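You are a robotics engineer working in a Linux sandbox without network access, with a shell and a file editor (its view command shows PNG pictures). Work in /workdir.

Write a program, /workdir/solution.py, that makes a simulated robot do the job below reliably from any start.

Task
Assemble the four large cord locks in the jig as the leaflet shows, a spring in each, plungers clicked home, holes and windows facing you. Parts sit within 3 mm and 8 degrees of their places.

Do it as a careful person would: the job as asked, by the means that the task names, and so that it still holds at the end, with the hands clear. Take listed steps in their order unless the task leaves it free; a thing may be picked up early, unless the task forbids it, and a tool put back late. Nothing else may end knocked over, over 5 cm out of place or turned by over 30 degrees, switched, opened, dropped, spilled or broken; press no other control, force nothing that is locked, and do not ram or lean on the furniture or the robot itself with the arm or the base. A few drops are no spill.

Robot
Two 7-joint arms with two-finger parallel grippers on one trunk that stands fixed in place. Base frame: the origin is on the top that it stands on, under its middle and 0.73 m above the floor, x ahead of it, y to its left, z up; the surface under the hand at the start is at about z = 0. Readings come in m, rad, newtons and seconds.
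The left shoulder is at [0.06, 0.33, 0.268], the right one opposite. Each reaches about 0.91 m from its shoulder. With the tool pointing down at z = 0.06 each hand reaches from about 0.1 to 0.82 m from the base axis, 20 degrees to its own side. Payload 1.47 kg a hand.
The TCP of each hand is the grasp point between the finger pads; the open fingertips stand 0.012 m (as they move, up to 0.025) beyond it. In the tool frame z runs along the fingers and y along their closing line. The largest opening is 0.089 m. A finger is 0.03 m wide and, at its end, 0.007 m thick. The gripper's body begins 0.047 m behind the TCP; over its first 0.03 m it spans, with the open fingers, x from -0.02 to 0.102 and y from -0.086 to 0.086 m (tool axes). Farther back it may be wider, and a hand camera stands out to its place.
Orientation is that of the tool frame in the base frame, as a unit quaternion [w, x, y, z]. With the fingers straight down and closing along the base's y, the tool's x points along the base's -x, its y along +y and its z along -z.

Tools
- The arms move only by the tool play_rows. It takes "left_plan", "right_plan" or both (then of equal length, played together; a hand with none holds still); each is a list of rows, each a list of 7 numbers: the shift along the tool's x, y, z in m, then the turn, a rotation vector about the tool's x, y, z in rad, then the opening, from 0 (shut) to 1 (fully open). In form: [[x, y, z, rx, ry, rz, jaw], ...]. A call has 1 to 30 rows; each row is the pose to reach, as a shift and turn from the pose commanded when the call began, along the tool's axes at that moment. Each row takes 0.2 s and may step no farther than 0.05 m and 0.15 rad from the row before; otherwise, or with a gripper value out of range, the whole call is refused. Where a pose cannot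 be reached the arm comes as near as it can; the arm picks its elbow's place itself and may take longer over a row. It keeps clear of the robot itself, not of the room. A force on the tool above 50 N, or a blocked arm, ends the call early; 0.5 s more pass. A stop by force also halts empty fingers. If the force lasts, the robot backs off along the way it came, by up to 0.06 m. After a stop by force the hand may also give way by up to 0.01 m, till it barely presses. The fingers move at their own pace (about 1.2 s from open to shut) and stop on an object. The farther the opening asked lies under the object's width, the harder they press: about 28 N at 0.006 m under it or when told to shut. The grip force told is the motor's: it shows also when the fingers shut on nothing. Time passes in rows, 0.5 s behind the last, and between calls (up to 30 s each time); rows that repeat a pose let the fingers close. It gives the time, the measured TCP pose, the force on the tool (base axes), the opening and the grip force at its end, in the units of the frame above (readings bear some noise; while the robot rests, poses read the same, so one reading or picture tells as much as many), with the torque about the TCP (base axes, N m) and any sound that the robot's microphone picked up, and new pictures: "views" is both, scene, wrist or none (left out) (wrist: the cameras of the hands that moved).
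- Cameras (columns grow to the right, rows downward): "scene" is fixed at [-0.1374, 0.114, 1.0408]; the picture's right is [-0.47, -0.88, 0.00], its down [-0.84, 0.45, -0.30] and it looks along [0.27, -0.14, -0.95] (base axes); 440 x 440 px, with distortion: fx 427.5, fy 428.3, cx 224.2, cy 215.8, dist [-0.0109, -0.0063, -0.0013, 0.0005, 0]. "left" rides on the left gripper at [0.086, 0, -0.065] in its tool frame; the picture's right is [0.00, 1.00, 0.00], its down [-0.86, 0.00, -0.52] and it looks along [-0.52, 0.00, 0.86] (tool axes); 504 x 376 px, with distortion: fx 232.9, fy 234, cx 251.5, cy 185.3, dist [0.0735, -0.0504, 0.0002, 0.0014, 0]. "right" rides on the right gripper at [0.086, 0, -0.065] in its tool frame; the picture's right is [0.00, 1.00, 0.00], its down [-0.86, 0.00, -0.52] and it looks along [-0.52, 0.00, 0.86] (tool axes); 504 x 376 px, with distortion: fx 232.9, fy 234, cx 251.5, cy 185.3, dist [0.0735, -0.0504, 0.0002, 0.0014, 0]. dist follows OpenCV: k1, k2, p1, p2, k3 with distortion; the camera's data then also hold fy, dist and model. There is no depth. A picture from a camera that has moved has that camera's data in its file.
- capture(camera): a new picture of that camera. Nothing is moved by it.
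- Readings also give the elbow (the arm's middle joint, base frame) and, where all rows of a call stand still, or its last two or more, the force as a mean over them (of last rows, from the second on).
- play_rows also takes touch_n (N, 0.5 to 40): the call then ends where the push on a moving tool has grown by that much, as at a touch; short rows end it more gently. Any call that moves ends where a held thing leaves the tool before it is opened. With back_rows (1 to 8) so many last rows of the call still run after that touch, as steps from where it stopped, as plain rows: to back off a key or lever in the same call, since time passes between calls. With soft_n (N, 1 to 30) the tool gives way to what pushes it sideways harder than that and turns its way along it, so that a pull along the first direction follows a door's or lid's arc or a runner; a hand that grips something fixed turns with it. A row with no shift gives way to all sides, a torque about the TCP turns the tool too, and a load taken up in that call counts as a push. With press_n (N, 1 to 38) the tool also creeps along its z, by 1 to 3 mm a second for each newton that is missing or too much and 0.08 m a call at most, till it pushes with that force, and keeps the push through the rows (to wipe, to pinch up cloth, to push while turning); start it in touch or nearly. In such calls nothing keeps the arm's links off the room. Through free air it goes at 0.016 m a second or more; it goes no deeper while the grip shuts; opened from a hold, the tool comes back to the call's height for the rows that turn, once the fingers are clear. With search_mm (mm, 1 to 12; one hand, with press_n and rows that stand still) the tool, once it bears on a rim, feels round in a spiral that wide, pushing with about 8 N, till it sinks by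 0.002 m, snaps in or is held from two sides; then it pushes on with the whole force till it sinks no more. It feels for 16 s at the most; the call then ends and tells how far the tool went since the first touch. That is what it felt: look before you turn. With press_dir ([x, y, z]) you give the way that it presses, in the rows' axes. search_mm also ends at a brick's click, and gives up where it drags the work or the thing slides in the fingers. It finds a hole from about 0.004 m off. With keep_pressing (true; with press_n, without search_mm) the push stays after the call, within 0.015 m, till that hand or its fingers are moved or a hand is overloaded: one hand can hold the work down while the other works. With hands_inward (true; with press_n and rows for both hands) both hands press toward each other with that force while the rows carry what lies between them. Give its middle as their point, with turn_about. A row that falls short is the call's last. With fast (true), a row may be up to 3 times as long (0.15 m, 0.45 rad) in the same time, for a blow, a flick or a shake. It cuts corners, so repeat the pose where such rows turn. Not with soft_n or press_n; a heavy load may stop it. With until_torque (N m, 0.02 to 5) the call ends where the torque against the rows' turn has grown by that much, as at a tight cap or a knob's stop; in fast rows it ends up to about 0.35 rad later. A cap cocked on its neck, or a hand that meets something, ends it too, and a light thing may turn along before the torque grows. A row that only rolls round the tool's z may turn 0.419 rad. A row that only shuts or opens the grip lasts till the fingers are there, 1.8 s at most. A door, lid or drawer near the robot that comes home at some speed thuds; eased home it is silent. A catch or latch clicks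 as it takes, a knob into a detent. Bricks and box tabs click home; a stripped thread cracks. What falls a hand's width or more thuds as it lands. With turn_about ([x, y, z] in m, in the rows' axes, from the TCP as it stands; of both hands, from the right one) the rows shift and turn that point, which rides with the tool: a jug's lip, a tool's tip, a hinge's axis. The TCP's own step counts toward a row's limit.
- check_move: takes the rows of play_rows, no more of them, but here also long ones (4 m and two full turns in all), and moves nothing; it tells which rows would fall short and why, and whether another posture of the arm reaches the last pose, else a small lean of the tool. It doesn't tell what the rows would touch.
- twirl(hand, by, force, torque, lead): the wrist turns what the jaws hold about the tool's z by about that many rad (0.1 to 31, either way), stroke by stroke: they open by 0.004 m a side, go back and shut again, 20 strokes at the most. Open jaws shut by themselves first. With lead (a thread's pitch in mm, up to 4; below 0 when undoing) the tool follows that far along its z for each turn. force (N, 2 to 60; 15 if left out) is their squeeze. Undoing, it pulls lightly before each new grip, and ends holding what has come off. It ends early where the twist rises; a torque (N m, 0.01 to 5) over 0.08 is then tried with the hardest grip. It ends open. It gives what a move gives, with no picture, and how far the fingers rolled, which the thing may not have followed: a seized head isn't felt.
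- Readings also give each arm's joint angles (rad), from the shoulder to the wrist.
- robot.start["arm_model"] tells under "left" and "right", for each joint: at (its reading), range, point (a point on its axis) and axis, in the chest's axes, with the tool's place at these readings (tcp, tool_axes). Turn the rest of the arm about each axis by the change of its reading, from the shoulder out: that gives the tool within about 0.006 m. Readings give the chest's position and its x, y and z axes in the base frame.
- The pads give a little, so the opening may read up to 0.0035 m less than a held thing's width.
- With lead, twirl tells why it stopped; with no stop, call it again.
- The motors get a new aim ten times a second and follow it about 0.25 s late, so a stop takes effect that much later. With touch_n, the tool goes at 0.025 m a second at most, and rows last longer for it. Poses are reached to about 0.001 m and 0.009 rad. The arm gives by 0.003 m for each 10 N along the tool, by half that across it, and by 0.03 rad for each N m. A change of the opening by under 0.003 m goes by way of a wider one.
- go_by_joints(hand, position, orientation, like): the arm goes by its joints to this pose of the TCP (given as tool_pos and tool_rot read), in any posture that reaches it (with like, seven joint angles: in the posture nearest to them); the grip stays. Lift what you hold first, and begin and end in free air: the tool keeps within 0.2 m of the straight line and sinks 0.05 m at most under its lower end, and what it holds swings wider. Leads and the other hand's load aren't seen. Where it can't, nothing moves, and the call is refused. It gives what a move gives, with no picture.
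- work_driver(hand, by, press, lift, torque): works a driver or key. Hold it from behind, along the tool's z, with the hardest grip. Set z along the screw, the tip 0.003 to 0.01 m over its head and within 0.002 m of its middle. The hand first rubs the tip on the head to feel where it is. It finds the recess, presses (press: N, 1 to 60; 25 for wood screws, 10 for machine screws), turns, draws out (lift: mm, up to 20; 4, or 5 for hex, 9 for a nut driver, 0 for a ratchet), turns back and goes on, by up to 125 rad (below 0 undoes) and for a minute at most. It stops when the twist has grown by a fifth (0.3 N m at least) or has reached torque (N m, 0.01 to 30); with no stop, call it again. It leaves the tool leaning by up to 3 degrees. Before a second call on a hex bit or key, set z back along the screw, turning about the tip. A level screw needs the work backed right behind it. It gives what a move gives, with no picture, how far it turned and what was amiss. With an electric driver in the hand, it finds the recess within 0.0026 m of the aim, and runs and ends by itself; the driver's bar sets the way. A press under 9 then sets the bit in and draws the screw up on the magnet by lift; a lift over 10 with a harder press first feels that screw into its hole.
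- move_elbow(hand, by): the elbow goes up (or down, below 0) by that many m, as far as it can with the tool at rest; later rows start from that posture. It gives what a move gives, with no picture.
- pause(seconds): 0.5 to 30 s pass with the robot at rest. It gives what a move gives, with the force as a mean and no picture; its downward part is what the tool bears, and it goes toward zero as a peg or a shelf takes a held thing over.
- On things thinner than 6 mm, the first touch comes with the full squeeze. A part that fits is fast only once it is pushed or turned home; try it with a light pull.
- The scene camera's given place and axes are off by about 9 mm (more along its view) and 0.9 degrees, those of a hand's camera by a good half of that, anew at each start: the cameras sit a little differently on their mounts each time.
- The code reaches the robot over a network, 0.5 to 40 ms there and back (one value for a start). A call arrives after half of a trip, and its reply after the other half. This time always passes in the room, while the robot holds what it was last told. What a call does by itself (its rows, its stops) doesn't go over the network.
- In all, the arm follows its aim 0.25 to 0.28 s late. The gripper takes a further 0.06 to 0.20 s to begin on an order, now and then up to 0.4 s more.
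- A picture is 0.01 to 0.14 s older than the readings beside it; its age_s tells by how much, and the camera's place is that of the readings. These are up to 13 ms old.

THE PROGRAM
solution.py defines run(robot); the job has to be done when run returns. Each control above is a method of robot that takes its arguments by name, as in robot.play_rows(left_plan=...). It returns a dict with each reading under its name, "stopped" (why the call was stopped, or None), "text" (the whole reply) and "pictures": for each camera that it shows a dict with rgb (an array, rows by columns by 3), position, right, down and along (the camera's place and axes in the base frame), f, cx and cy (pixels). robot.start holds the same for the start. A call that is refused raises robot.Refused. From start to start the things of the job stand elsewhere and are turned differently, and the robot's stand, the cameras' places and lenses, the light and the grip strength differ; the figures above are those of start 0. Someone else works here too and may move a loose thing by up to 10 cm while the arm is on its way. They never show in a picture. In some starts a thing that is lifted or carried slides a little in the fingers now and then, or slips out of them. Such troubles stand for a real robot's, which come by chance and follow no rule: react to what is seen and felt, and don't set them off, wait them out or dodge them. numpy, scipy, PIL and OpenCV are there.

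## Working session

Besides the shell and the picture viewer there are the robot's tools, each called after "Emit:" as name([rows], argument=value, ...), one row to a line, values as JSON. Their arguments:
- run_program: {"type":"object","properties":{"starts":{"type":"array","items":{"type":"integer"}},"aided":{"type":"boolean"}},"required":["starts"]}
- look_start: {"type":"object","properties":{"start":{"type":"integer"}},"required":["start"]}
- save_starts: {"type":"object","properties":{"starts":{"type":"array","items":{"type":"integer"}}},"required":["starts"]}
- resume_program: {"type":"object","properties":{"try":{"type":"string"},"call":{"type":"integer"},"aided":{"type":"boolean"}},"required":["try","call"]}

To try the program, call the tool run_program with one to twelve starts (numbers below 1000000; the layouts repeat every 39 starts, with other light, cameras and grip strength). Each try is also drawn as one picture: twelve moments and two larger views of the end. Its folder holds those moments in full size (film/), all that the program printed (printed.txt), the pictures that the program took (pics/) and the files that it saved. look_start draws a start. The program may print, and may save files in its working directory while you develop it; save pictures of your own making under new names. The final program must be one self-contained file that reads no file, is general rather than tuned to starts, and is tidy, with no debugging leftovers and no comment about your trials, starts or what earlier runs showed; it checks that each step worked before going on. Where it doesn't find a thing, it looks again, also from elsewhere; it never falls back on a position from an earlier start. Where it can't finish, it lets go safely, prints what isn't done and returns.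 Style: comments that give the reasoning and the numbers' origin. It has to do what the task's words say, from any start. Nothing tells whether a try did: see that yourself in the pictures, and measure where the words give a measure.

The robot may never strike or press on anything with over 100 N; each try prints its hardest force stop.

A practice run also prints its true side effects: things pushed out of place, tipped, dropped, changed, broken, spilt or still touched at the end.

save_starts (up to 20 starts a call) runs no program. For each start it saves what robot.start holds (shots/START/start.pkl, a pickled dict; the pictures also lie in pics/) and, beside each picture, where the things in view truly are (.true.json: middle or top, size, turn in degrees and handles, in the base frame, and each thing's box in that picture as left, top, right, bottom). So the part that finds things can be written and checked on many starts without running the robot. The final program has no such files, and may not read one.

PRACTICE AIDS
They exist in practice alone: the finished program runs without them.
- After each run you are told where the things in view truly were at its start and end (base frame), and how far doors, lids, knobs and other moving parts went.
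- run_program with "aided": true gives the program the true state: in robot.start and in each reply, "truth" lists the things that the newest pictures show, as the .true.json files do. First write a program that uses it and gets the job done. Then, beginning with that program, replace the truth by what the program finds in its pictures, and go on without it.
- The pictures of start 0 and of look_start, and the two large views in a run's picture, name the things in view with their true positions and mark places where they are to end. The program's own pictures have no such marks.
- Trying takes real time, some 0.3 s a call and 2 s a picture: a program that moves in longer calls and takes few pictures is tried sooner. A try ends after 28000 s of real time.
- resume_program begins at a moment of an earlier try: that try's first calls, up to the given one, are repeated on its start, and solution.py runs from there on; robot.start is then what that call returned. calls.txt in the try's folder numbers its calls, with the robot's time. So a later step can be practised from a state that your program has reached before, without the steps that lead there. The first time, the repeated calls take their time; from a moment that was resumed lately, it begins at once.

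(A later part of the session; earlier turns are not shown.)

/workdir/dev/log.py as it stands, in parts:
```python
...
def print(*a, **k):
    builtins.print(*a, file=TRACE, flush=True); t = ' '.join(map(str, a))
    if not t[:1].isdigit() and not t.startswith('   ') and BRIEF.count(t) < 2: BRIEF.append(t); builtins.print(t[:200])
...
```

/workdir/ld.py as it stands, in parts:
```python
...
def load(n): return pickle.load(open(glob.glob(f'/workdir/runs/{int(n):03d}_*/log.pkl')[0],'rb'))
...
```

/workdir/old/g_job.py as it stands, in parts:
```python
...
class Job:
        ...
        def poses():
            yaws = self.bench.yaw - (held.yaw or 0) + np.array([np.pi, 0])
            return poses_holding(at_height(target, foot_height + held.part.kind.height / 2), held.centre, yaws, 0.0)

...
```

```bash
cd /workdir; cat src/i_handle.py src/e_study.py src/e_tell.py
```

```text
# ---------------------------------------------------------------- picking up and setting down

GRASP_ROOM = 8 * MM           # opening beyond a part's width: several times the error of aim
FLATTEST_PITCH = -72 * DEG    # any flatter, and the plug on the hand would meet the bench before a held part does
PAD_HALF_WIDTH = 15 * MM
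PAD_OFFSETS = np.array([0, 3, -3, 6, -6, 9, -9, 11, -11, 12.5, -12.5, 13.5, -13.5]) * MM
END_HOLD = 6 * MM             # so much of a lying part is between the pads when it is stood up
# A plunger's cap is not quite round: with the hand at these angles to its window it measures 0.4 mm less
# than with the hand along it. Held by a corner between two such facets, it may roll onto one of them.
CAP_FACETS = np.array([12, -12, 36, -36]) * DEG


@dataclass
class Grasps:
    poses: np.ndarray  # the best first
    width: float       # the most that the part can measure between the fingers


class Handler(Finder):
    def __init__(self, robot):
        super().__init__(robot)
        self.failed_grasps = np.zeros((0, 5))

    def grasp_options(self, part, yaws, pitches, offsets):
        """Poses for all combinations, with the gripped spot that far along the pads; and what each costs."""
        kind = part.kind
        yaw, pitch, offset = grid(yaws, np.array(pitches) * DEG, offsets).T
        spot = part.centre if kind is SHELL or part.lying else at_height(part.centre, part.centre[2] + kind.grip_height - kind.height / 2)
        local = np.c_[offset, 0 * offset, np.full(len(yaw), fingertip(2 * kind.radius) - kind.grip_depth)]
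        poses = raised(poses_holding(spot, local, yaw, pitch), 2 * kind.radius, part.ground + 0.3 * MM)
        return poses, np.abs(offset) / (2 * MM) + np.abs(pitch) / (8 * DEG)

    def ranked(self, arm, part, poses, cost, width, least_room):
        room = self.room(arm, poses, width + GRASP_ROOM, part)
        failures = ((level_distance(poses[:, None], self.failed_grasps) < 0.02)
                    & (np.abs(wrap(poses[:, 3:4] - self.failed_grasps[:, 3], np.pi)) < 25 * DEG)).sum(1)
        cost = (cost + arm.effort(poses) / 10 + 3 * np.maximum(4 - room / MM, 0) + 10 * failures
                + 2 * ~self.in_sight(raised(poses, width, part.ground + LOOK_HEIGHT), width, part))
        return Grasps(poses[room >= least_room][np.argsort(cost[room >= least_room])], width)

    def yaws_round(self, part):
        """All round from the hole's direction, and square to the jig for parts that stand close to it."""
        first = bearing(part.axis if part.hole is None else part.hole)
        return np.r_[first + np.arange(36) * 10 * DEG, self.bench.yaw + np.arange(4) * 90 * DEG]

    def jig_grasps(self, part, nest, facing=None):
        """Grasps of an upright part with which the main hand can also put it into that nest.

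        The hand is turned along the part's hole, or along `facing`, as nearly as there is room for.
        """
        yaws = bearing(part.hole) + np.r_[CAP_FACETS, CAP_FACETS + np.pi] if part.kind is PLUNGER else self.yaws_round(part)
        poses, cost = self.grasp_options(part, yaws, [0, 6, 11, 15], PAD_OFFSETS)
        pitch = poses[:, 4]
        askew = 0 * cost if part.hole is None else wrap(poses[:, 3] - bearing(part.hole), np.pi)
        local = ((part.centre - poses[:, :3])[:, None] @ tool_axes(poses))[:, 0]
        over = at_height(nest.centre, SHELL_TOP + part.kind.height / 2 - (8 * MM if part.kind is SHELL else 0))
        good = np.any([self.room(self.main, poses_holding(over, local, self.bench.yaw + askew + way, pitch), 0.036) > 2 * MM
                       for way in (0, np.pi)], axis=0)
        good &= np.abs(askew) < 61 * DEG  # pads on a shell's holes would twist it
        if part.kind is SHELL:  # it drops into the nest by as much as the pads reach below its middle
            drop = part.centre[2] - hand_corners(poses, 2 * SHELL.radius)[..., 2].min(1)
            good &= (np.abs(local[:, 0]) < 6.5 * MM) & (drop < 8.2 * MM)
            cost += drop / MM
        # The hand leans more than a little only where the nest is too close to the arm's base for it to stand straight.
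        good &= pitch < pitch[good].min(initial=np.inf) + 7 * DEG
        cost += np.abs(askew if facing is None else wrap(poses[:, 3] - facing, np.pi)) / (10 * DEG) + pitch / (4 * DEG)
        return self.ranked(self.main, part, poses[good], cost[good], 2 * part.kind.radius, 2.5 * MM)

    def righting_grasps(self, part):
        """Grasps with the part's top towards the camera, so that laying the hand flat stands the part up."""
        kind, yaws = part.kind, self.yaws_round(part)
        if part.tilt < 150 * DEG:
            yaws = bearing(part.axis) + np.array([np.pi, 0] if kind is SPRING else [np.pi])
        if kind is SHELL or not part.lying:
            poses, cost = self.grasp_options(part, yaws, [25, 15, 0], [0.0])
            cost = -cost
        else:  # only its top end is between the pads, at the corner that will be lowest
            poses, cost = self.grasp_options(part, yaws, [0], [-PAD_HALF_WIDTH + END_HOLD - kind.height / 2])
        return self.ranked(self.main, part, poses, cost, 2 * kind.radius, 1.5 * MM)

    def relay_grasps(self, arm, part):
        """Any grasp that will do for moving the part into the open as it is."""
        lying = part.lying and part.kind is not SHELL
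        poses, cost = self.grasp_options(part, self.yaws_round(part), [0, 7, 15, 25, 33, -20, -35], PAD_OFFSETS)
        along = part.axis if lying else part.hole
        askew = 0 * cost if along is None else np.abs(wrap(poses[:, 3] - bearing(along), np.pi))
        # Where leaning has lifted the pads off the part, the grasp is no good.
        good = fingertip(0.02) - dot(part.centre - poses[:, :3], tool_axes(poses)[..., 2]) > (1 * MM if lying or part.kind is SHELL else -1)
        width = np.hypot(2 * part.kind.radius, lying * part.kind.height)
        return self.ranked(arm, part, poses[good], (cost + askew / (10 * DEG))[good], width, 0.7 * MM)

    def hover(self, arm, part, grasps):
        """Go to just above the first of the grasps that is in reach; returns it, or None."""
        if not len(grasps.poses):
            return None
        opening = grasps.width + GRASP_ROOM
        hovers = raised(grasps.poses, opening, part.ground + LOOK_HEIGHT)
        tight = self.bench.clearance(hovers, opening) < 5 * MM
        hovers[tight] = raised(hovers[tight], opening, CLEAR_HEIGHT)
        chosen = self.travel(arm, hovers, opening, below=grasps.poses)
        return None if chosen is None else grasps.poses[chosen]

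    def grip(self, arm, part, grasps, study=None):
        """Shut the fingers on the part, after another look from just above if it has a study. False if it is out of reach."""
        grasp = self.hover(arm, part, grasps)
        if grasp is None:
            return False
        if study:
            scene = self.scene(arm, part.floor)
            # This look counts most, since the arm's errors are the same here as at the grip.
            if scene.shows(part) and not (study.add(scene, 4.0) and study.part.agrees_with(part)):
                self.bench.forget(part)
                self.lost_near(part.centre)
                raise Setback(f"the {part} is not where it was")
            grasp, part = shifted(grasp, study.part.centre - part.centre), study.part
        met = arm.feel_for(grasp) > 2.5 * MM
        if not met:
            arm.set_jaw(part.kind.squeeze_to)
        if met or not arm.grips or not 2 * part.kind.radius - 3.5 * MM < arm.opening < grasps.width + 1.5 * MM:
            self.failed_grasps = np.vstack([self.failed_grasps, grasp])
            arm.set_jaw(grasps.width + GRASP_ROOM)
            raise Setback(f"the fingers {'met something beside' if met else 'got no proper hold of'} the {part}")
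        arm.grip_pitch = grasp[4]
        arm.held = replace(part.moved(-arm.place @ arm.axes, arm.axes.T), floor=0.0)
        arm.held.centre[1] = 0  # the fingers centre it between them
        return True

    def pick(self, arm, study, grasps):
        if not self.grip(arm, study.part, grasps, study):
            return False
        self.bench.take_out(study.part)
        arm.lift()
        return True

    def let_go(self, arm):
        """Open a little and draw back. Returns the part, placed where the hand had it."""
        part, arm.held = arm.held.moved(arm.place, arm.axes), None
        arm.set_jaw(arm.opening + GRASP_ROOM)
        arm.lift()
        return part

    def free_spots(self):
        """Places on the bench where the main hand can take a part from any side."""
        bench = self.bench
        spots = bench.from_jig(grid(np.arange(-0.22, 0.11, 0.02), np.arange(-0.32, 0.33, 0.02), [0.0]))
        reach = level_distance(spots, self.main.base)
        free = bench.is_open_bench(spots, 0.035) & (reach > 0.25) & (reach < 0.6) & (level_distance(spots, np.zeros(3)) > 0.17)
        free &= level_distance(spots, self.arms[1].base) > 0.25
        for place in [part.centre for part in bench.parts if part.belief > 0] + list(self.cells[(self.unseen >= 1) & (self.floors == 0)]):
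            free &= level_distance(spots, place) > 0.04
        return spots[free]

    def set_down(self, arm, pitch):
        """Put the held part on a free spot, with the hand at this pitch."""
        held, spots = arm.held, self.free_spots()
        height = Part.resting(held.kind, tool_axes(np.r_[0, 0, 0, 0, pitch]) @ held.axis).centre
        spot, yaw = grid(np.arange(len(spots)), arm.pose[3] + np.arange(36) * 10 * DEG).T
        poses = raised(poses_holding(spots[spot.astype(int)] + height, held.centre, yaw, pitch), arm.opening, 0.5 * MM)
        # A hand that lies flat must not lie where the map ends.
        poses = poses[self.stands_well(arm, poses) & (self.bench.beyond_area(poses[:, :3] - 0.13 * tool_axes(poses)[..., 2]) < -0.03)]
        poses = poses[np.argsort(arm.effort(poses) + level_distance(poses, arm.place) / 0.02)][:1000]
        poses = poses[self.room(arm, poses, arm.opening + GRASP_ROOM) > 6 * MM]
        chosen = self.travel(arm, raised(poses, arm.opening, arm.clear_height), below=poses, look=False)
        if chosen is None:
            raise Setback("there is no free spot in reach")
        arm.feel_for(poses[chosen])
        self.bench.add(self.let_go(arm))

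    def survey(self):
        """Look at all that has not been seen, or may have changed: a spot is free only if it has been seen to be."""
        while self.look_somewhere_new(self.main):
            pass

    def move_into_open(self, study):
        """Put a part on a free spot, standing it up on the way if there is room for that grasp."""
        part = study.part
        self.survey()
        if not part.upright and self.pick(self.main, study, self.righting_grasps(part)):
            return self.set_down(self.main, max(self.main.grip_pitch - part.tilt, FLATTEST_PITCH))
        for arm in self.arms:
            if self.pick(arm, study, self.relay_grasps(arm, part)):
                return self.set_down(arm, arm.grip_pitch)
        raise Setback(f"the {part} cannot be gripped where it is")

    def fetch(self, kind, nest):
        """End with such a part upright in the main hand."""
        for _ in range(5):
            study = self.find(kind, nest.part_in_place(kind).colour)
            if study.part.upright and study.suffices and self.pick(self.main, study, self.jig_grasps(study.part, nest)):
                return
            self.move_into_open(study)
        raise Setback(f"the {study.part} will not stand up")


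def resting_axes(kind):
    """The ways in which a part can come to rest, upright first. A shell can also lean on its rim or lie on a hole."""
    if kind is not SHELL:
        return [UP, *heading(np.arange(18) * 10 * DEG)]
    return [UP, -UP] + [np.sin(tilt * DEG) * way + np.cos(tilt * DEG) * UP
                        for tilt in (35, 100) for way in heading(np.arange(12) * 30 * DEG)]


class Look:
    """One picture of a part, with the part's best place in it for each way that it might rest."""

    def __init__(self, scene, seen, weight):
        self.scene, self.seen = scene, seen
        self.weight = weight / (1 + np.exp(-seen.belief))
        self.direction = bearing(seen.centre - scene.view.place)
        ways = [replace(Part.resting(seen.kind, axis, seen.floor), tone=seen.tone) for axis in resting_axes(seen.kind)]
        fits, self.options = zip(*(scene.slide([way], seen.centre, 4 * MM) for way in ways))
        self.fits = np.array(fits) + [scene.mouth_fit(option) for option in self.options]
        self.fits[0] += 0.05  # parts are set out upright


class Study:
    """Close looks at one part from several sides, and what they say together."""

    # A plunger's window is seen best from a little aside: head-on, reflections inside it mislead. Light from one
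    # side shifts the fitted outline, which turns the window one way at one end and the other way at the other.
    WINDOW_VIEWS = np.array([33, -33, 213, 147]) * DEG

    def __init__(self, part):
        self.part, self.looks = part, []
        self.hole_score = self.end_score = 0.0

    @property
    def directions(self):
        return np.array([look.direction for look in self.looks])

    @property
    def sure_of_colour(self):
        return self.part.kind is SPRING or abs(self.part.tone) > 0.15

    @property
    def suffices(self):
        """Is the part known well enough to be put in? In a tight place, two views of a window will do."""
        return self.sure_of_colour and len(self.wanted()) <= 2 * (self.part.kind is PLUNGER)

    def add(self, scene, weight=1.0):
        """Take in another picture. False if it does not show the part about where it should be."""
        seen = scene.identify(self.part.centre)
        if self.looks and seen.kind is not self.part.kind:
            same = scene.best(self.part.kind, self.part.centre, 8 * MM)
            if seen.belief > max(same.belief + sum(look.seen.belief for look in self.looks), 3):
                self.looks = []  # it had been taken for the wrong kind
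            else:
                seen = same
        if seen.belief < -3:
            return False
        self.looks.append(Look(scene, seen, weight))
        way = np.argmax(sum(min(look.weight, 1) * look.fits for look in self.looks))
        sightings = [(look.scene, look.scene.refined(look.options[way])) for look in self.looks]
        # Across the line of sight a picture is about three times as exact as along it.
        weights = [look.weight * (np.eye(3) - 0.9 * np.outer(sight, sight)) for look, sight in zip(self.looks, heading(self.directions))]
        centre = np.linalg.solve(sum(weights), sum(w @ part.centre for w, (_, part) in zip(weights, sightings)))
        clearest = max(self.looks, key=lambda look: look.seen.belief)
        belief = sum(look.seen.belief for look in self.looks)
        self.part = replace(clearest.options[way], centre=centre, belief=CERTAIN if belief >= 3 else belief,
                            tone=sum(look.seen.tone for look in self.looks))
        if seen.kind is not SPRING and self.part.upright:
            self.part.hole, self.hole_score = self.find_hole(sightings)
        if seen.kind is PLUNGER:
            self.tell_ends(sightings)
        return True

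    @staticmethod
    def find_hole(sightings):
        yaws = np.arange(180) * DEG
        scores = np.array([scene.hole_fits(part, heading(yaws)) for scene, part in sightings])
        power = 3 if sightings[0][1].kind is SHELL else 2  # one plain sight of it outweighs several faint ones
        total = np.linalg.norm(np.maximum(scores, 0), power, axis=0)
        best = np.argmax(total)
        offsets = wrap(yaws - yaws[best], np.pi)
        crest = np.maximum(total - 0.8 * total[best], 1e-9) * (np.abs(offsets) < 12 * DEG)
        return heading(yaws[best] + crest @ offsets / crest.sum()), total[best]

    def tell_ends(self, sightings):
        """Turn the plunger end for end if its ends say so. On one that stands, the window's height has a say too."""
        self.end_score = sum(scene.end_evidence(part) for scene, part in sightings)
        if self.part.upright:
            _, inverted = self.find_hole([(scene, replace(part, axis=-UP)) for scene, part in sightings])
            self.end_score += 3 * (self.hole_score - inverted) + 0.3
        if self.end_score < 0:
            self.part = replace(self.part, axis=-self.part.axis, hole=None)

    def wanted(self):
        """The directions from one of which another look is needed."""
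        part, taken, both_ways = self.part, self.directions, np.array([0, np.pi])

        def lacking(directions, leeway, period):
            return directions[(np.abs(wrap(directions[:, None] - taken, period)) > leeway).all(1)]

        if not self.looks and (part.hole is None or not part.upright):
            return np.arange(24) * 15 * DEG
        if self.looks and (part.belief < CERTAIN or not self.sure_of_colour):
            return taken[-1] + np.pi / 2 + both_ways
        if part.kind is PLUNGER and part.upright:
            return lacking(bearing(part.hole) + self.WINDOW_VIEWS, 17 * DEG, 2 * np.pi)
        if part.kind is SHELL and part.upright:
            if self.hole_score > 0.58:  # shading and highlights give up to 0.45
                return np.zeros(0)
            return both_ways + (bearing(part.hole) if self.hole_score > 0.42 or not self.looks else taken[-1] + 70 * DEG)
        if part.kind is PLUNGER and part.lying and abs(self.end_score) < 0.5:
            return bearing(part.axis) + both_ways
        return lacking(taken[0] + np.pi / 2 + both_ways, 45 * DEG, np.pi)


# ---------------------------------------------------------------- seeing what is in and over a nest

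def see_spring(view, nest):
    """The spring that a look from straight above shows in the shell, or None.

    One that stands is a light ring with the dark bore inside and all round it; one that leans is a bar.
    """
    steel = view.logs[..., 2] - 0.3 * view.logs[..., 0]  # blue tells it from the shade in a beige bore too
    spring = nest.part_in_place(SPRING)
    shifts, ways = np.arange(-3, 3.1, 0.25) * MM, heading(np.arange(24) * 15 * DEG)
    middles = nest.centre + grid(shifts, shifts, [spring.spot(SPRING.height)[2]])

    def level(percentile, *radii):
        rings = np.concatenate([radius * MM * ways for radius in radii])
        return np.percentile(view.read(view.project(middles[:, None] + rings), steel), percentile, axis=1)

    ring = level(25, 3) - np.maximum(level(75, 0.6, 1.2), level(85, 4.8, 5.4))
    if ring.max() > 0.15:  # 0.3 to 0.8 for one that stands, else below 0
        return replace(spring, centre=at_height(middles[np.argmax(ring)], spring.centre[2]))
    middle = middles[np.argmax(level(30, 7.9) - level(40, 6.5))]
    disc = grid(*[np.arange(-6, 6.1, 0.25) * MM] * 2, [0.0])
    disc = disc[np.linalg.norm(disc, axis=1) < 6 * MM]
    values = view.read(view.project(middle + disc), steel)
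    bar = disc[values > np.percentile(values, 15) + 0.3]
    if len(bar) < 0.25 * len(disc):  # it covers half of the bore
        return None
    return replace(spring, axis=unit(UP + np.linalg.eigh(bar.T @ bar)[1][:, -1]))


def has_turned(scene, plunger):
    """Does a plunger in the fingers show its window plainly elsewhere than it should? It may have slid by 1 mm."""
    turns = np.arange(-90, 90, 2) * DEG
    fits = np.max([scene.hole_fits(replace(plunger, centre=plunger.centre + slide * UP), heading(bearing(plunger.hole) + turns))
                   for slide in (-MM, 0, MM)], axis=0)
    return fits[np.abs(turns) < 9 * DEG].max() < 0.7 * fits.max()  # 0.85 or more if it has not, about 0.55 a facet away


def see_plunger(scene, nest):
    """The plunger that a look from the side shows in the shell, or None. Its height is taken against the shell's."""
    shell, home = nest.part_in_place(SHELL), nest.part_in_place(PLUNGER)
    _, shell = scene.slide([shell], shell.centre, 4 * MM)
    lifts = np.arange(-2, 12, 0.25)[:, None] * MM * UP
    outline = replace(home, centre=at_height(shell.centre, home.centre[2]) + lifts).silhouette(scene.view.place)
    fits = scene.support(outline[:, outline[0, :, :, 2].min(-1) > home.centre[2] - 1 * MM])  # the cap alone
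    if fits.max() < 0.6:  # 0.75 or more with a plunger; the background alone gives up to 0.5
        return None
    return replace(home, centre=home.centre + lifts[np.argmax(fits)])
```

```bash
cd /workdir; cat ev.py; tail -25 runs/028_start139/trace.txt | cut -c1-420; cat dev/log.py | head -80
```

```text
# compact event list of a trace
import sys,re
L=open(f'runs/{sys.argv[1]}/trace.txt').read().splitlines(); a,b=(int(x) for x in sys.argv[2:4]) if len(sys.argv)>3 else (0,9999); n=0; o=[]
for l in L:
    m=re.match(r'(\d+) \[(\d+)\+([\d.]+)\] (\S*) (.*)',l)
    if m: n=int(m[1])
    if not a<=n<=b: continue
    if m:
        k=m[4].split('/'); p=re.search(r' ([lr]) \d+ \[([^]]*)\] \[([^]]*)\]',m[5]); pp=p and p[1]+','.join(f'{float(x):.0f}' for x in (p[2]+' '+p[3]).split())
        if 'can_follow' in k: o.append('X')
        elif 'raise_elbow' in k: o.append('')
        elif 'unwind' in k: o.append('U')
        elif 'park' in k: o.append('P')
        elif k[-1]=='look_somewhere_new': o.append('s'+p[1])
        elif k[-1]=='go_close': o.append('c')
        elif k[-1]=='set_jaw' and 'grip' in k: o.append(f"{n}:GRIP({pp} {re.search(r' o (\S+) g (\S+)',m[5])[0]})")
        elif k[-1]=='set_jaw': o.append(f"{n}:{'DOWN' if 'set_down' in k else k[0].upper()}({pp})\n")
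        if 'heard' in m[5]: o.append(re.search(r"'heard': '[^']*'",m[5])[0][9:])
    elif l.startswith(('Setback','The ')): o.append(f'{n}:'+l+'\n')
    elif ' add ' in l: o.append('NO' if 'NOT' in l else re.sub(r'(\w\w)\w+ (\w\w)\w+ \[ *(\S+) +(\S+).*?\] (b\S+).*',r'\1\2(\3,\4)\5',l.split('seen ')[1].split(' ->')[0])+('T' if 'axis' in l.split('->')[1] else ''))
t=re.sub(' +',' ',' '.join(o))
for w in ('sl','sr','c NO','X'): t=re.sub(r'(?:%s ){3,}'%w,lambda m:f'{w}*{m[0].count(w)} ',t)
print(t)
289 [672+3.2] do/attempt/take_turn/fetch/find/study/go_close t700 r 24 [ 596.5 -251.    60.5] [43.6 38.1] o 0.0445 g 0.0 F [0.6, 0.0, -0.2] 
     #94 plunger [0.573, -0.271, 0.01] y-13 t0 
       add seen beige plunger [ 573.7 -270.7    9.5] b9.6 -> beige plunger [ 573.5 -271.2    9.5] b50.0 y-13.0 hs0.87 es2.85
291 [676+3.1] do/attempt/take_turn/fetch/pick/grip/hover t706 r 22 [ 574.6 -271.1   55.4] [64.7  0.2] o 0.0224 g 0.1 F [-0.7, -0.4, -0.1] 
     #95 plunger [0.573, -0.271, 0.01] y-13 t0 
       add seen beige plunger [ 573.8 -271.5    9.5] b7.1 -> beige plunger [ 573.5 -271.2    9.5] b50.0 y-13.3 hs0.96 es3.69
292 [680+1.0] do/attempt/take_turn/fetch/pick/grip/feel_for/straight t707 r 4 [ 572.5 -270.    36.5] [64.7  0.2] o 0.0224 g 0.0 F [0.4, -0.2, 0.6] 
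293 [681+1.0] do/attempt/take_turn/fetch/pick/grip/set_jaw t709 r 1 [ 572.8 -269.9   37.6] [64.7  0.2] o 0.0141 g 11.7 F [-0.3, -0.7, -1.1] 
294 [682+1.4] do/attempt/take_turn/fetch/pick/lift t711 r 7 [ 574.  -269.6   92.7] [64.7  0.1] o 0.0141 g 11.3 F [-0.5, -0.3, -1.1] 
296 [684+5.3] do/attempt/take_turn/put_plunger/bring_over t717 r 26 [ 374.6 -394.5   78.5] [32.6  0. ] o 0.0141 g 11.2 F [-0.2, 0.4, -0.5] 
     #96 spring [0.375, -0.395, 0.024] y-37 t0 tool[-1.1 -0.5 54.1]; shell [0.375, -0.396, 0.026] y-45 t0 tool[-0.6 -1.4 52.1]; plunger [0.374, -0.394, 0.051] y-46 t0 tool[-0.8  0.9 27.1] held[-0.2  0.  27.9]
297 [689+1.0] do/attempt/take_turn/put_plunger/feel_for/straight t718 r 2 [ 373.5 -394.6   68.4] [32.5  0. ] o 0.0141 g 11.2 F [0.2, -0.5, -0.4] 
298 [690+1.2] do/attempt/take_turn/put_plunger/straight t719 r 2 [ 374.7 -395.    64.7] [32.6  0. ] o 0.0141 g 11.7 F [0.5, 0.6, 0.7] {'stopped': 'stopped in row 2 (right hand): the force on the tool changed by as much as was asked; the ', 'heard': 'snap'}
299 [692+0.8] do/attempt/take_turn/put_plunger/let_go/set_jaw t720 r 1 [ 374.5 -394.    64.6] [32.5  0. ] o 0.0222 g 0.1 F [0.9, 0.0, -1.0] 
300 [692+0.9] do/attempt/take_turn/put_plunger/let_go/lift t722 r 6 [ 374.2 -393.5   81.2] [32.5  0. ] o 0.0222 g 0.1 F [-0.8, 0.1, 0.1] 
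302 [693+2.1] do/attempt/take_turn/check_plunger/inspect t726 r 17 [ 370.  -410.5   85.1] [158.2  22. ] o 0.0607 g 0.0 F [-0.2, -0.6, 0.0] 
303 [696+3.2] do/attempt/take_turn/check_plunger/inspect t730 r 17 [ 365.1 -422.7   87.4] [-109.9   37.9] o 0.0607 g 0.1 F [-0.3, 0.0, -0.2] 
     #97 spring [0.373, -0.395, 0.024] y-37 t2; shell [0.373, -0.395, 0.026] y-45 t2; plunger [0.373, -0.395, 0.037] y-46 t2 
      plunger 4 None
305 [699+2.2] do/attempt/take_turn/check_plunger/inspect t734 r 12 [ 347.1 -405.    87.7] [-159.6   37.9] o 0.0607 g 0.1 F [-0.4, -0.3, -0.2] 
     #98 spring [0.373, -0.395, 0.024] y-37 t2; shell [0.373, -0.395, 0.026] y-45 t2; plunger [0.373, -0.395, 0.037] y-46 t2 
      plunger 4 0.5
307 [702+1.1] do/attempt/withdraw/park/move_high t736 r 13 [ 304.4 -533.3  288.5] [-151.7    6.8] o 0.0607 g 0.0 F [0.0, 0.5, -0.5] {'stopped': 'stopped in row 9 (right hand): the arm was blocked (forearm on something outside); the com'}
Setback: the right arm was stopped on its way.
All four locks are assembled.


# ================= development shim: logging =================
import pickle, sys, time, traceback
np.set_printoptions(suppress=True, precision=4, linewidth=200)
_view_init = View.__init__
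def _vi(self, picture, *a, **k):
    _view_init(self, picture, *a, **k); self.picture = picture
View.__init__ = _vi
import builtins
TRACE = open('trace.txt', 'w'); BRIEF = []
def print(*a, **k):
    builtins.print(*a, file=TRACE, flush=True); t = ' '.join(map(str, a))
    if not t[:1].isdigit() and not t.startswith('   ') and BRIEF.count(t) < 2: BRIEF.append(t); builtins.print(t[:200])
LOG = []; POSES = []; LIMIT = globals().get('LIMIT', 1800); NOTE = {}
def _stack():
    f = sys._getframe(2); names = []; loc = {}
    while f is not None and f.f_code.co_name != 'run':
        n = f.f_code.co_name
        if n not in ('follow', 'call', '<genexpr>', '<listcomp>', 'assemble', 'travel', 'move'): names.append(n)
        for k in ('part', 'nest', 'arm'):
            if k in f.f_locals and k not in loc: loc[k] = f.f_locals[k]
        f = f.f_back
    return names[::-1], loc
def lock_truth(reply):
    return [t for t in reply.get('truth', []) if 'lock ' in t['name'] and 'leaflet' not in t['name']]
def _pack(p): return p and dict(kind=p.kind.name, colour=p.colour, centre=p.centre.copy(), axis=p.axis.copy(), hole=None if p.hole is None else p.hole.copy(), belief=p.belief)
def _say(p): return f"{p} {(p.centre*1000).round(1)} b{p.belief:.1f}" + ('' if p.hole is None else f" y{wrap(bearing(p.hole)-np.pi/2,np.pi)/DEG:.1f}") + ('' if p.upright else f" axis{p.axis.round(2)}")
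class Spy:
    def __init__(s, robot):
        s.r = robot; s.start = robot.start; s.Refused = robot.Refused; s.n = 0; s.t0 = time.time(); s.job = None
        for c, p in s.start['pictures'].items(): p['truth'] = s.start.get('truth', [])
    def __getattr__(s, name):
        def call(*a, **kw):
            if time.time() - s.t0 > LIMIT: raise SystemExit
            t = time.time(); rep = getattr(s.r, name)(*a, **kw); s.n += 1
            names, loc = _stack(); side = 'left' if 'left_plan' in kw else 'right'
            head = f"{s.n} [{t-s.t0:.0f}+{time.time()-t:.1f}] {'/'.join(names)}"
            if name == 'check_move':
                if 'every row is in reach' not in rep: print(head, side, 'REFUSED', [v[v.find('('):][:110] for k, v in rep.items() if 'short' in k])
                return rep
            extra = {k: (v[:90] if isinstance(v, str) else v) for k, v in rep.items() if v and (k in ('stopped', 'heard') or 'short' in k)}
            if name == 'play_rows':
                R = Rotation.from_quat(np.roll(rep[side + '_tool_rot'], -1)).as_matrix(); p = pose_of(rep[side + '_tool_pos'], R)
                POSES.append((side, p, rep[side + '_joint angles'], rep[side + '_elbow']))
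                print(head, f"t{rep['t']:.0f}", side[0], len(kw[side + '_plan']), (p[:3] * 1000).round(1), (wrap(p[3:]) / DEG).round(1), 'o', rep[side + '_opening'], 'g', rep[side + '_grip_force'], 'F', rep[side + '_wrist_force'], extra or '')
                if not rep['stopped'] and s.job and 'touch_n' not in kw and ('short' in rep['text'] or 'could not' in rep['text']): print('     TEXT', rep['text'][:300].replace('\n', ' '))
            else: print(head, name, extra or '', [rep.get(k + '_elbow') for k in ('left', 'right')], rep.get('text', '')[:100].replace('\n', ' '))
            for c, p in rep.get('pictures', {}).items():
                p['truth'] = rep.get('truth', [])
                arm = next((a for a in s.job.arms if a.side == c), None); b = s.job.bench
                part = loc.get('part'); held = arm and arm.held; nest = loc.get('nest')
                LOG.append(dict(n=s.n, tag='/'.join(names), cam=c, pic=p, opening=rep.get(c + '_opening', 0), mount=arm and arm.mount, jig=b and (b.centre, b.yaw),
                                part=_pack(part), nest=nest and nest.number, held=_pack(held), note=dict(NOTE),
                                nests=b and [{k.name: _pack(q) for k, q in n.parts.items()} for n in b.nests]))
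                if arm:
                    v = View(p); near = [t for t in lock_truth(rep) if level_distance(t['centre'], v.tool_place) < 0.02 or (part and level_distance(t['centre'], part.centre) < 0.02 and not held)
                                         or (nest and not part and level_distance(t['centre'], nest.centre) < 0.02)]
                    print('     #%d' % (len(LOG) - 1), '; '.join(f"{t['name'].split()[-1]} {t['centre']} y{wrap(t['yaw'],180):.0f} t{t['tilt']}" + (f" tool{(v.to_tool(np.array(t['centre']))*1000).round(1)}" if held else '') for t in near), f'held{(held.centre*1000).round(1)}' if held else '')
            return rep
        return call
def _after(cls, name, say):
    f = getattr(cls, name)
    def call(self, *a, **k):
        r = f(self, *a, **k); print('      ', name, say(self, r, *a)); return r
    setattr(cls, name, call)
_after(Study, 'add', lambda s, r, *a: (f"seen {_say(s.looks[-1].seen)} -> {_say(s.part)} hs{s.hole_score:.2f} es{s.end_score:.2f}" if r else 'NOT SEEN'))
_after(Finder, 'update_map', lambda s, r, *a: ' '.join(f"{(p.colour or 's')[:2]}{p.kind.name[:2]}{p.belief:.0f}" for p in s.bench.parts))
_Job_init = Mover.__init__
def _ji(self, robot, *a):
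    robot.job = self; _Job_init(self, robot, *a)
Mover.__init__ = _ji
_run = run
def run(robot):
    try: _run(Spy(robot))
    except SystemExit: print('WATCHDOG')
    except Exception: traceback.print_exc(file=sys.stdout); raise
    finally:
        for i in range(0, len(LOG), 50): pickle.dump(LOG[i:i + 50], open(f'log_{i // 50:02d}.pkl', 'wb'))
        pickle.dump(POSES, open('poses.pkl', 'wb'))
```

```bash
cd /workdir; ls runs/028_start139 runs/028_start139/film; python -c "
import pickle,numpy as np
np.set_printoptions(suppress=True,precision=3,linewidth=200)
P=pickle.load(open('runs/028_start139/poses.pkl','rb'))
for s,p,j,e in P[-8:]: print(s,p[:3],np.degrees(p[3:]),np.degrees(j).round(),e)
"; grep -n "raise_elbow\|unwind" runs/028_start139/trace.txt | tail -5 | cut -c1-250; tail -5 runs/028_start139/calls.txt | cut -c1-400
```

```text
runs/028_start139:
calls.txt
film
film.png
log_00.pkl
log_01.pkl
pics
poses.pkl
printed.txt
solution.py
trace.txt

runs/028_start139/film:
00_0s.png
01_29s.png
02_73s.png
03_97s.png
04_128s.png
05_166s.png
06_238s.png
07_301s.png
08_371s.png
09_469s.png
10_654s.png
11_736s.png
right [ 0.373 -0.395  0.068] [32.52   0.032] [  1. -11. -13. 159.  -5.  32. 139.] [0.0556, -0.3401, 0.5625]
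right [ 0.375 -0.395  0.065] [32.63   0.032] [  1. -10. -13. 159.  -4.  31. 139.] [0.0611, -0.3438, 0.5637]
right [ 0.374 -0.394  0.065] [32.52   0.032] [  1. -10. -13. 159.  -4.  31. 139.] [0.061, -0.3428, 0.568]
right [ 0.374 -0.394  0.081] [32.52   0.032] [  1. -13. -13. 158.  -5.  35. 140.] [0.0431, -0.3421, 0.5665]
right [ 0.37  -0.41   0.085] [-201.751   21.98 ] [ 17.   3. -33. 138.   4.  61.   3.] [0.1241, -0.3414, 0.5592]
right [ 0.365 -0.423  0.087] [-109.864   37.868] [ 25.  -2. -21. 148. -42.  59. -36.] [0.1045, -0.3314, 0.5641]
right [ 0.347 -0.405  0.088] [-159.596   37.862] [ 26.  10. -30. 133. -11.  73. -19.] [0.1583, -0.3116, 0.55]
right [ 0.304 -0.533  0.288] [-151.701    6.758] [ 14. -39. -37. 132. -27.  86. -40.] [-0.0805, -0.3994, 0.5226]
142:104 [289+1.3] do/attempt/take_turn/fetch/pick/grip/hover/raise_elbow move_elbow  [[-0.045, 0.2863, 0.5449], [0.286, -0.3909, 0.4535]] t: 252.0 left_tool_pos: [0.2868, 0.5551, 0.3298] left_tool_rot: [-0.001, 0.707, -0.707, 0.001] left_
309:232 [560+0.9] do/attempt/take_turn/fetch/find/study/go_close/raise_elbow move_elbow  [[-0.0479, 0.2888, 0.5442], [0.0206, -0.2886, 0.56]] t: 557.2 left_tool_pos: [0.2868, 0.5551, 0.3298] left_tool_rot: [-0.001, 0.707, -0.707, 0.001] left_
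303 730.3 s play_rows
304 730.5 s check_move
305 733.5 s play_rows
306 733.7 s check_move
307 735.9 s play_rows
```

View /workdir/runs/028_start139/film/11_736s.png

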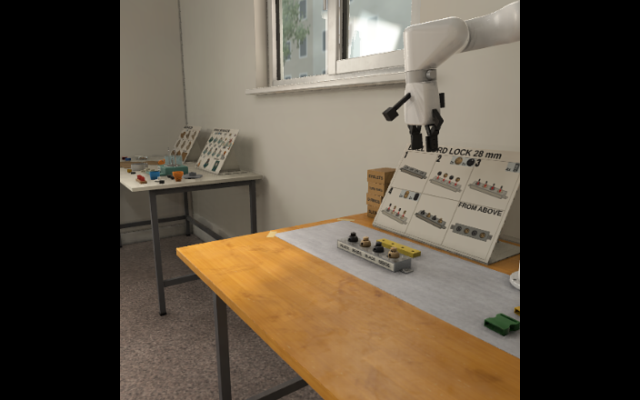

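```bash
cd /workdir; cat runs/028_start139/printed.txt | cut -c1-300; cat src/a_geometry.py; python - <<'E'
import json,glob
for f in sorted(glob.glob('shots/22/pics/*scene*.true.json'))+sorted(glob.glob('shots/22/*scene*.true.json')):
    d=json.load(open(f))
    L=d if isinstance(d,list) else d.get('things',d)
    for t in L: print(t['name'],t.get('centre'),t.get('size'),t.get('yaw'))
E
```

```text
SPRING 1 leans [37]
SPRING 1 leans [37]
The spring in shell 1 leans; rocking the shell.
Setback: the right arm was stopped on its way.
All four locks are assembled.
import contextlib
import itertools
from dataclasses import dataclass, field, replace

import cv2
import numpy as np
from scipy import ndimage
from scipy.spatial.transform import Rotation

MM = 0.001
DEG = np.pi / 180
UP = np.array([0.0, 0.0, 1.0])


# ---------------------------------------------------------------- geometry

def turn(rotation_vector):
    return Rotation.from_rotvec(rotation_vector).as_matrix()


def turn_vector(matrix):
    return Rotation.from_matrix(matrix).as_rotvec()


def unit(v):
    return v / np.linalg.norm(v, axis=-1, keepdims=True)


def heading(angle):
    """Level unit vector(s) at this angle from the base's x."""
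    return np.stack([np.cos(angle), np.sin(angle), np.zeros_like(angle, dtype=float)], -1)


def dot(a, b):
    return (a * b).sum(-1)


def angle_between(a, b):
    return np.arccos(np.clip(dot(unit(a), unit(b)), -1, 1))


def bearing(v):
    return np.arctan2(v[..., 1], v[..., 0])


def wrap(angle, period=2 * np.pi):
    return (angle + period / 2) % period - period / 2


def at_height(point, z):
    return np.asarray(point) * [1, 1, 0] + z * UP


def level_distance(a, b):
    return np.linalg.norm(np.asarray(a)[..., :2] - np.asarray(b)[..., :2], axis=-1)


def grid(*axes):
    """All combinations of the axes' values, one to a row."""
    return np.stack(np.meshgrid(*axes, indexing="ij"), -1).reshape(-1, len(axes))


# A pose of the hand is [x, y, z, yaw, pitch]: the fingers point down and the camera looks along
# `yaw`; `pitch` swings the fingertips that way, so that the hand leans towards its camera.

def tool_axes(pose):
    yaw, pitch = pose[..., 3], pose[..., 4, None]
    ahead, cos, sin = heading(yaw), np.cos(pitch), np.sin(pitch)
    return np.stack([-cos * ahead - sin * UP, heading(yaw + np.pi / 2), sin * ahead - cos * UP], -1)


def pose_of(place, axes):
    yaw = bearing(axes[:, 1]) - np.pi / 2
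    return np.r_[place, yaw, np.arctan2(axes[:, 2] @ heading(yaw), -axes[2, 2])]


def shifted(pose, shift):
    return pose + np.concatenate([shift, np.zeros(shift.shape[:-1] + (2,))], -1)


def poses_holding(point, local, yaw, pitch):
    """The poses with these yaws and pitches that have the tool-frame point `local` at `point`."""
    yaw, pitch = np.broadcast_arrays(yaw, pitch)
    poses = np.stack([0 * yaw, 0 * yaw, 0 * yaw, yaw, pitch], -1)
    return shifted(poses, point - (tool_axes(poses) @ local[..., None])[..., 0])


def crosses_boxes(origin, points, boxes):
    """Does the line from `origin` to each point pass right through one of the (low, high) boxes?"""
    way = (points - origin)[..., None, :] + 1e-12
    first, second = (boxes[:, 0] - origin[..., None, :]) / way, (boxes[:, 1] - origin[..., None, :]) / way
    enters, leaves = np.minimum(first, second).max(-1), np.maximum(first, second).min(-1)
    return ((enters < leaves) & (leaves > 0) & (leaves < 1)).any(-1)
large lock shell [0.677, -0.388, 0.011] [0.027, 0.027, 0.022] -119.0
lock spring [0.266, -0.394, 0.007] [0.007, 0.007, 0.014] 110.0
large lock shell [0.542, -0.459, 0.011] [0.027, 0.027, 0.022] 84.0
large lock shell [0.419, -0.507, 0.011] [0.027, 0.027, 0.022] -115.0
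large lock shell [0.456, -0.323, 0.011] [0.027, 0.027, 0.022] 128.0
large lock plunger [0.346, -0.262, 0.01] [0.014, 0.014, 0.019] -160.0
large lock plunger [0.573, -0.271, 0.01] [0.014, 0.014, 0.019] -13.0
large lock plunger [0.456, -0.396, 0.01] [0.014, 0.014, 0.019] 131.0
large lock plunger [0.313, -0.295, 0.01] [0.014, 0.014, 0.019] -9.0
cord lock leaflet [0.224, -0.653, 0.133] [0.42, 0.193, 0.265] 134.0
spring block [0.361, -0.516, 0.006] [0.136, 0.03, 0.012] 135.0
green buckle body [0.191, -0.138, 0.006] [0.039, 0.013, 0.046] 130.0
red buckle body [0.145, -0.079, 0.006] [0.023, 0.011, 0.038] 145.0
stock carton [0.402, -0.875, 0.147] [0.08, 0.1, 0.042] 140.0
stock carton [0.397, -0.871, 0.105] [0.08, 0.1, 0.042] 136.0
yellow buckle body [0.132, -0.194, 0.006] [0.027, 0.012, 0.04] 121.0
```

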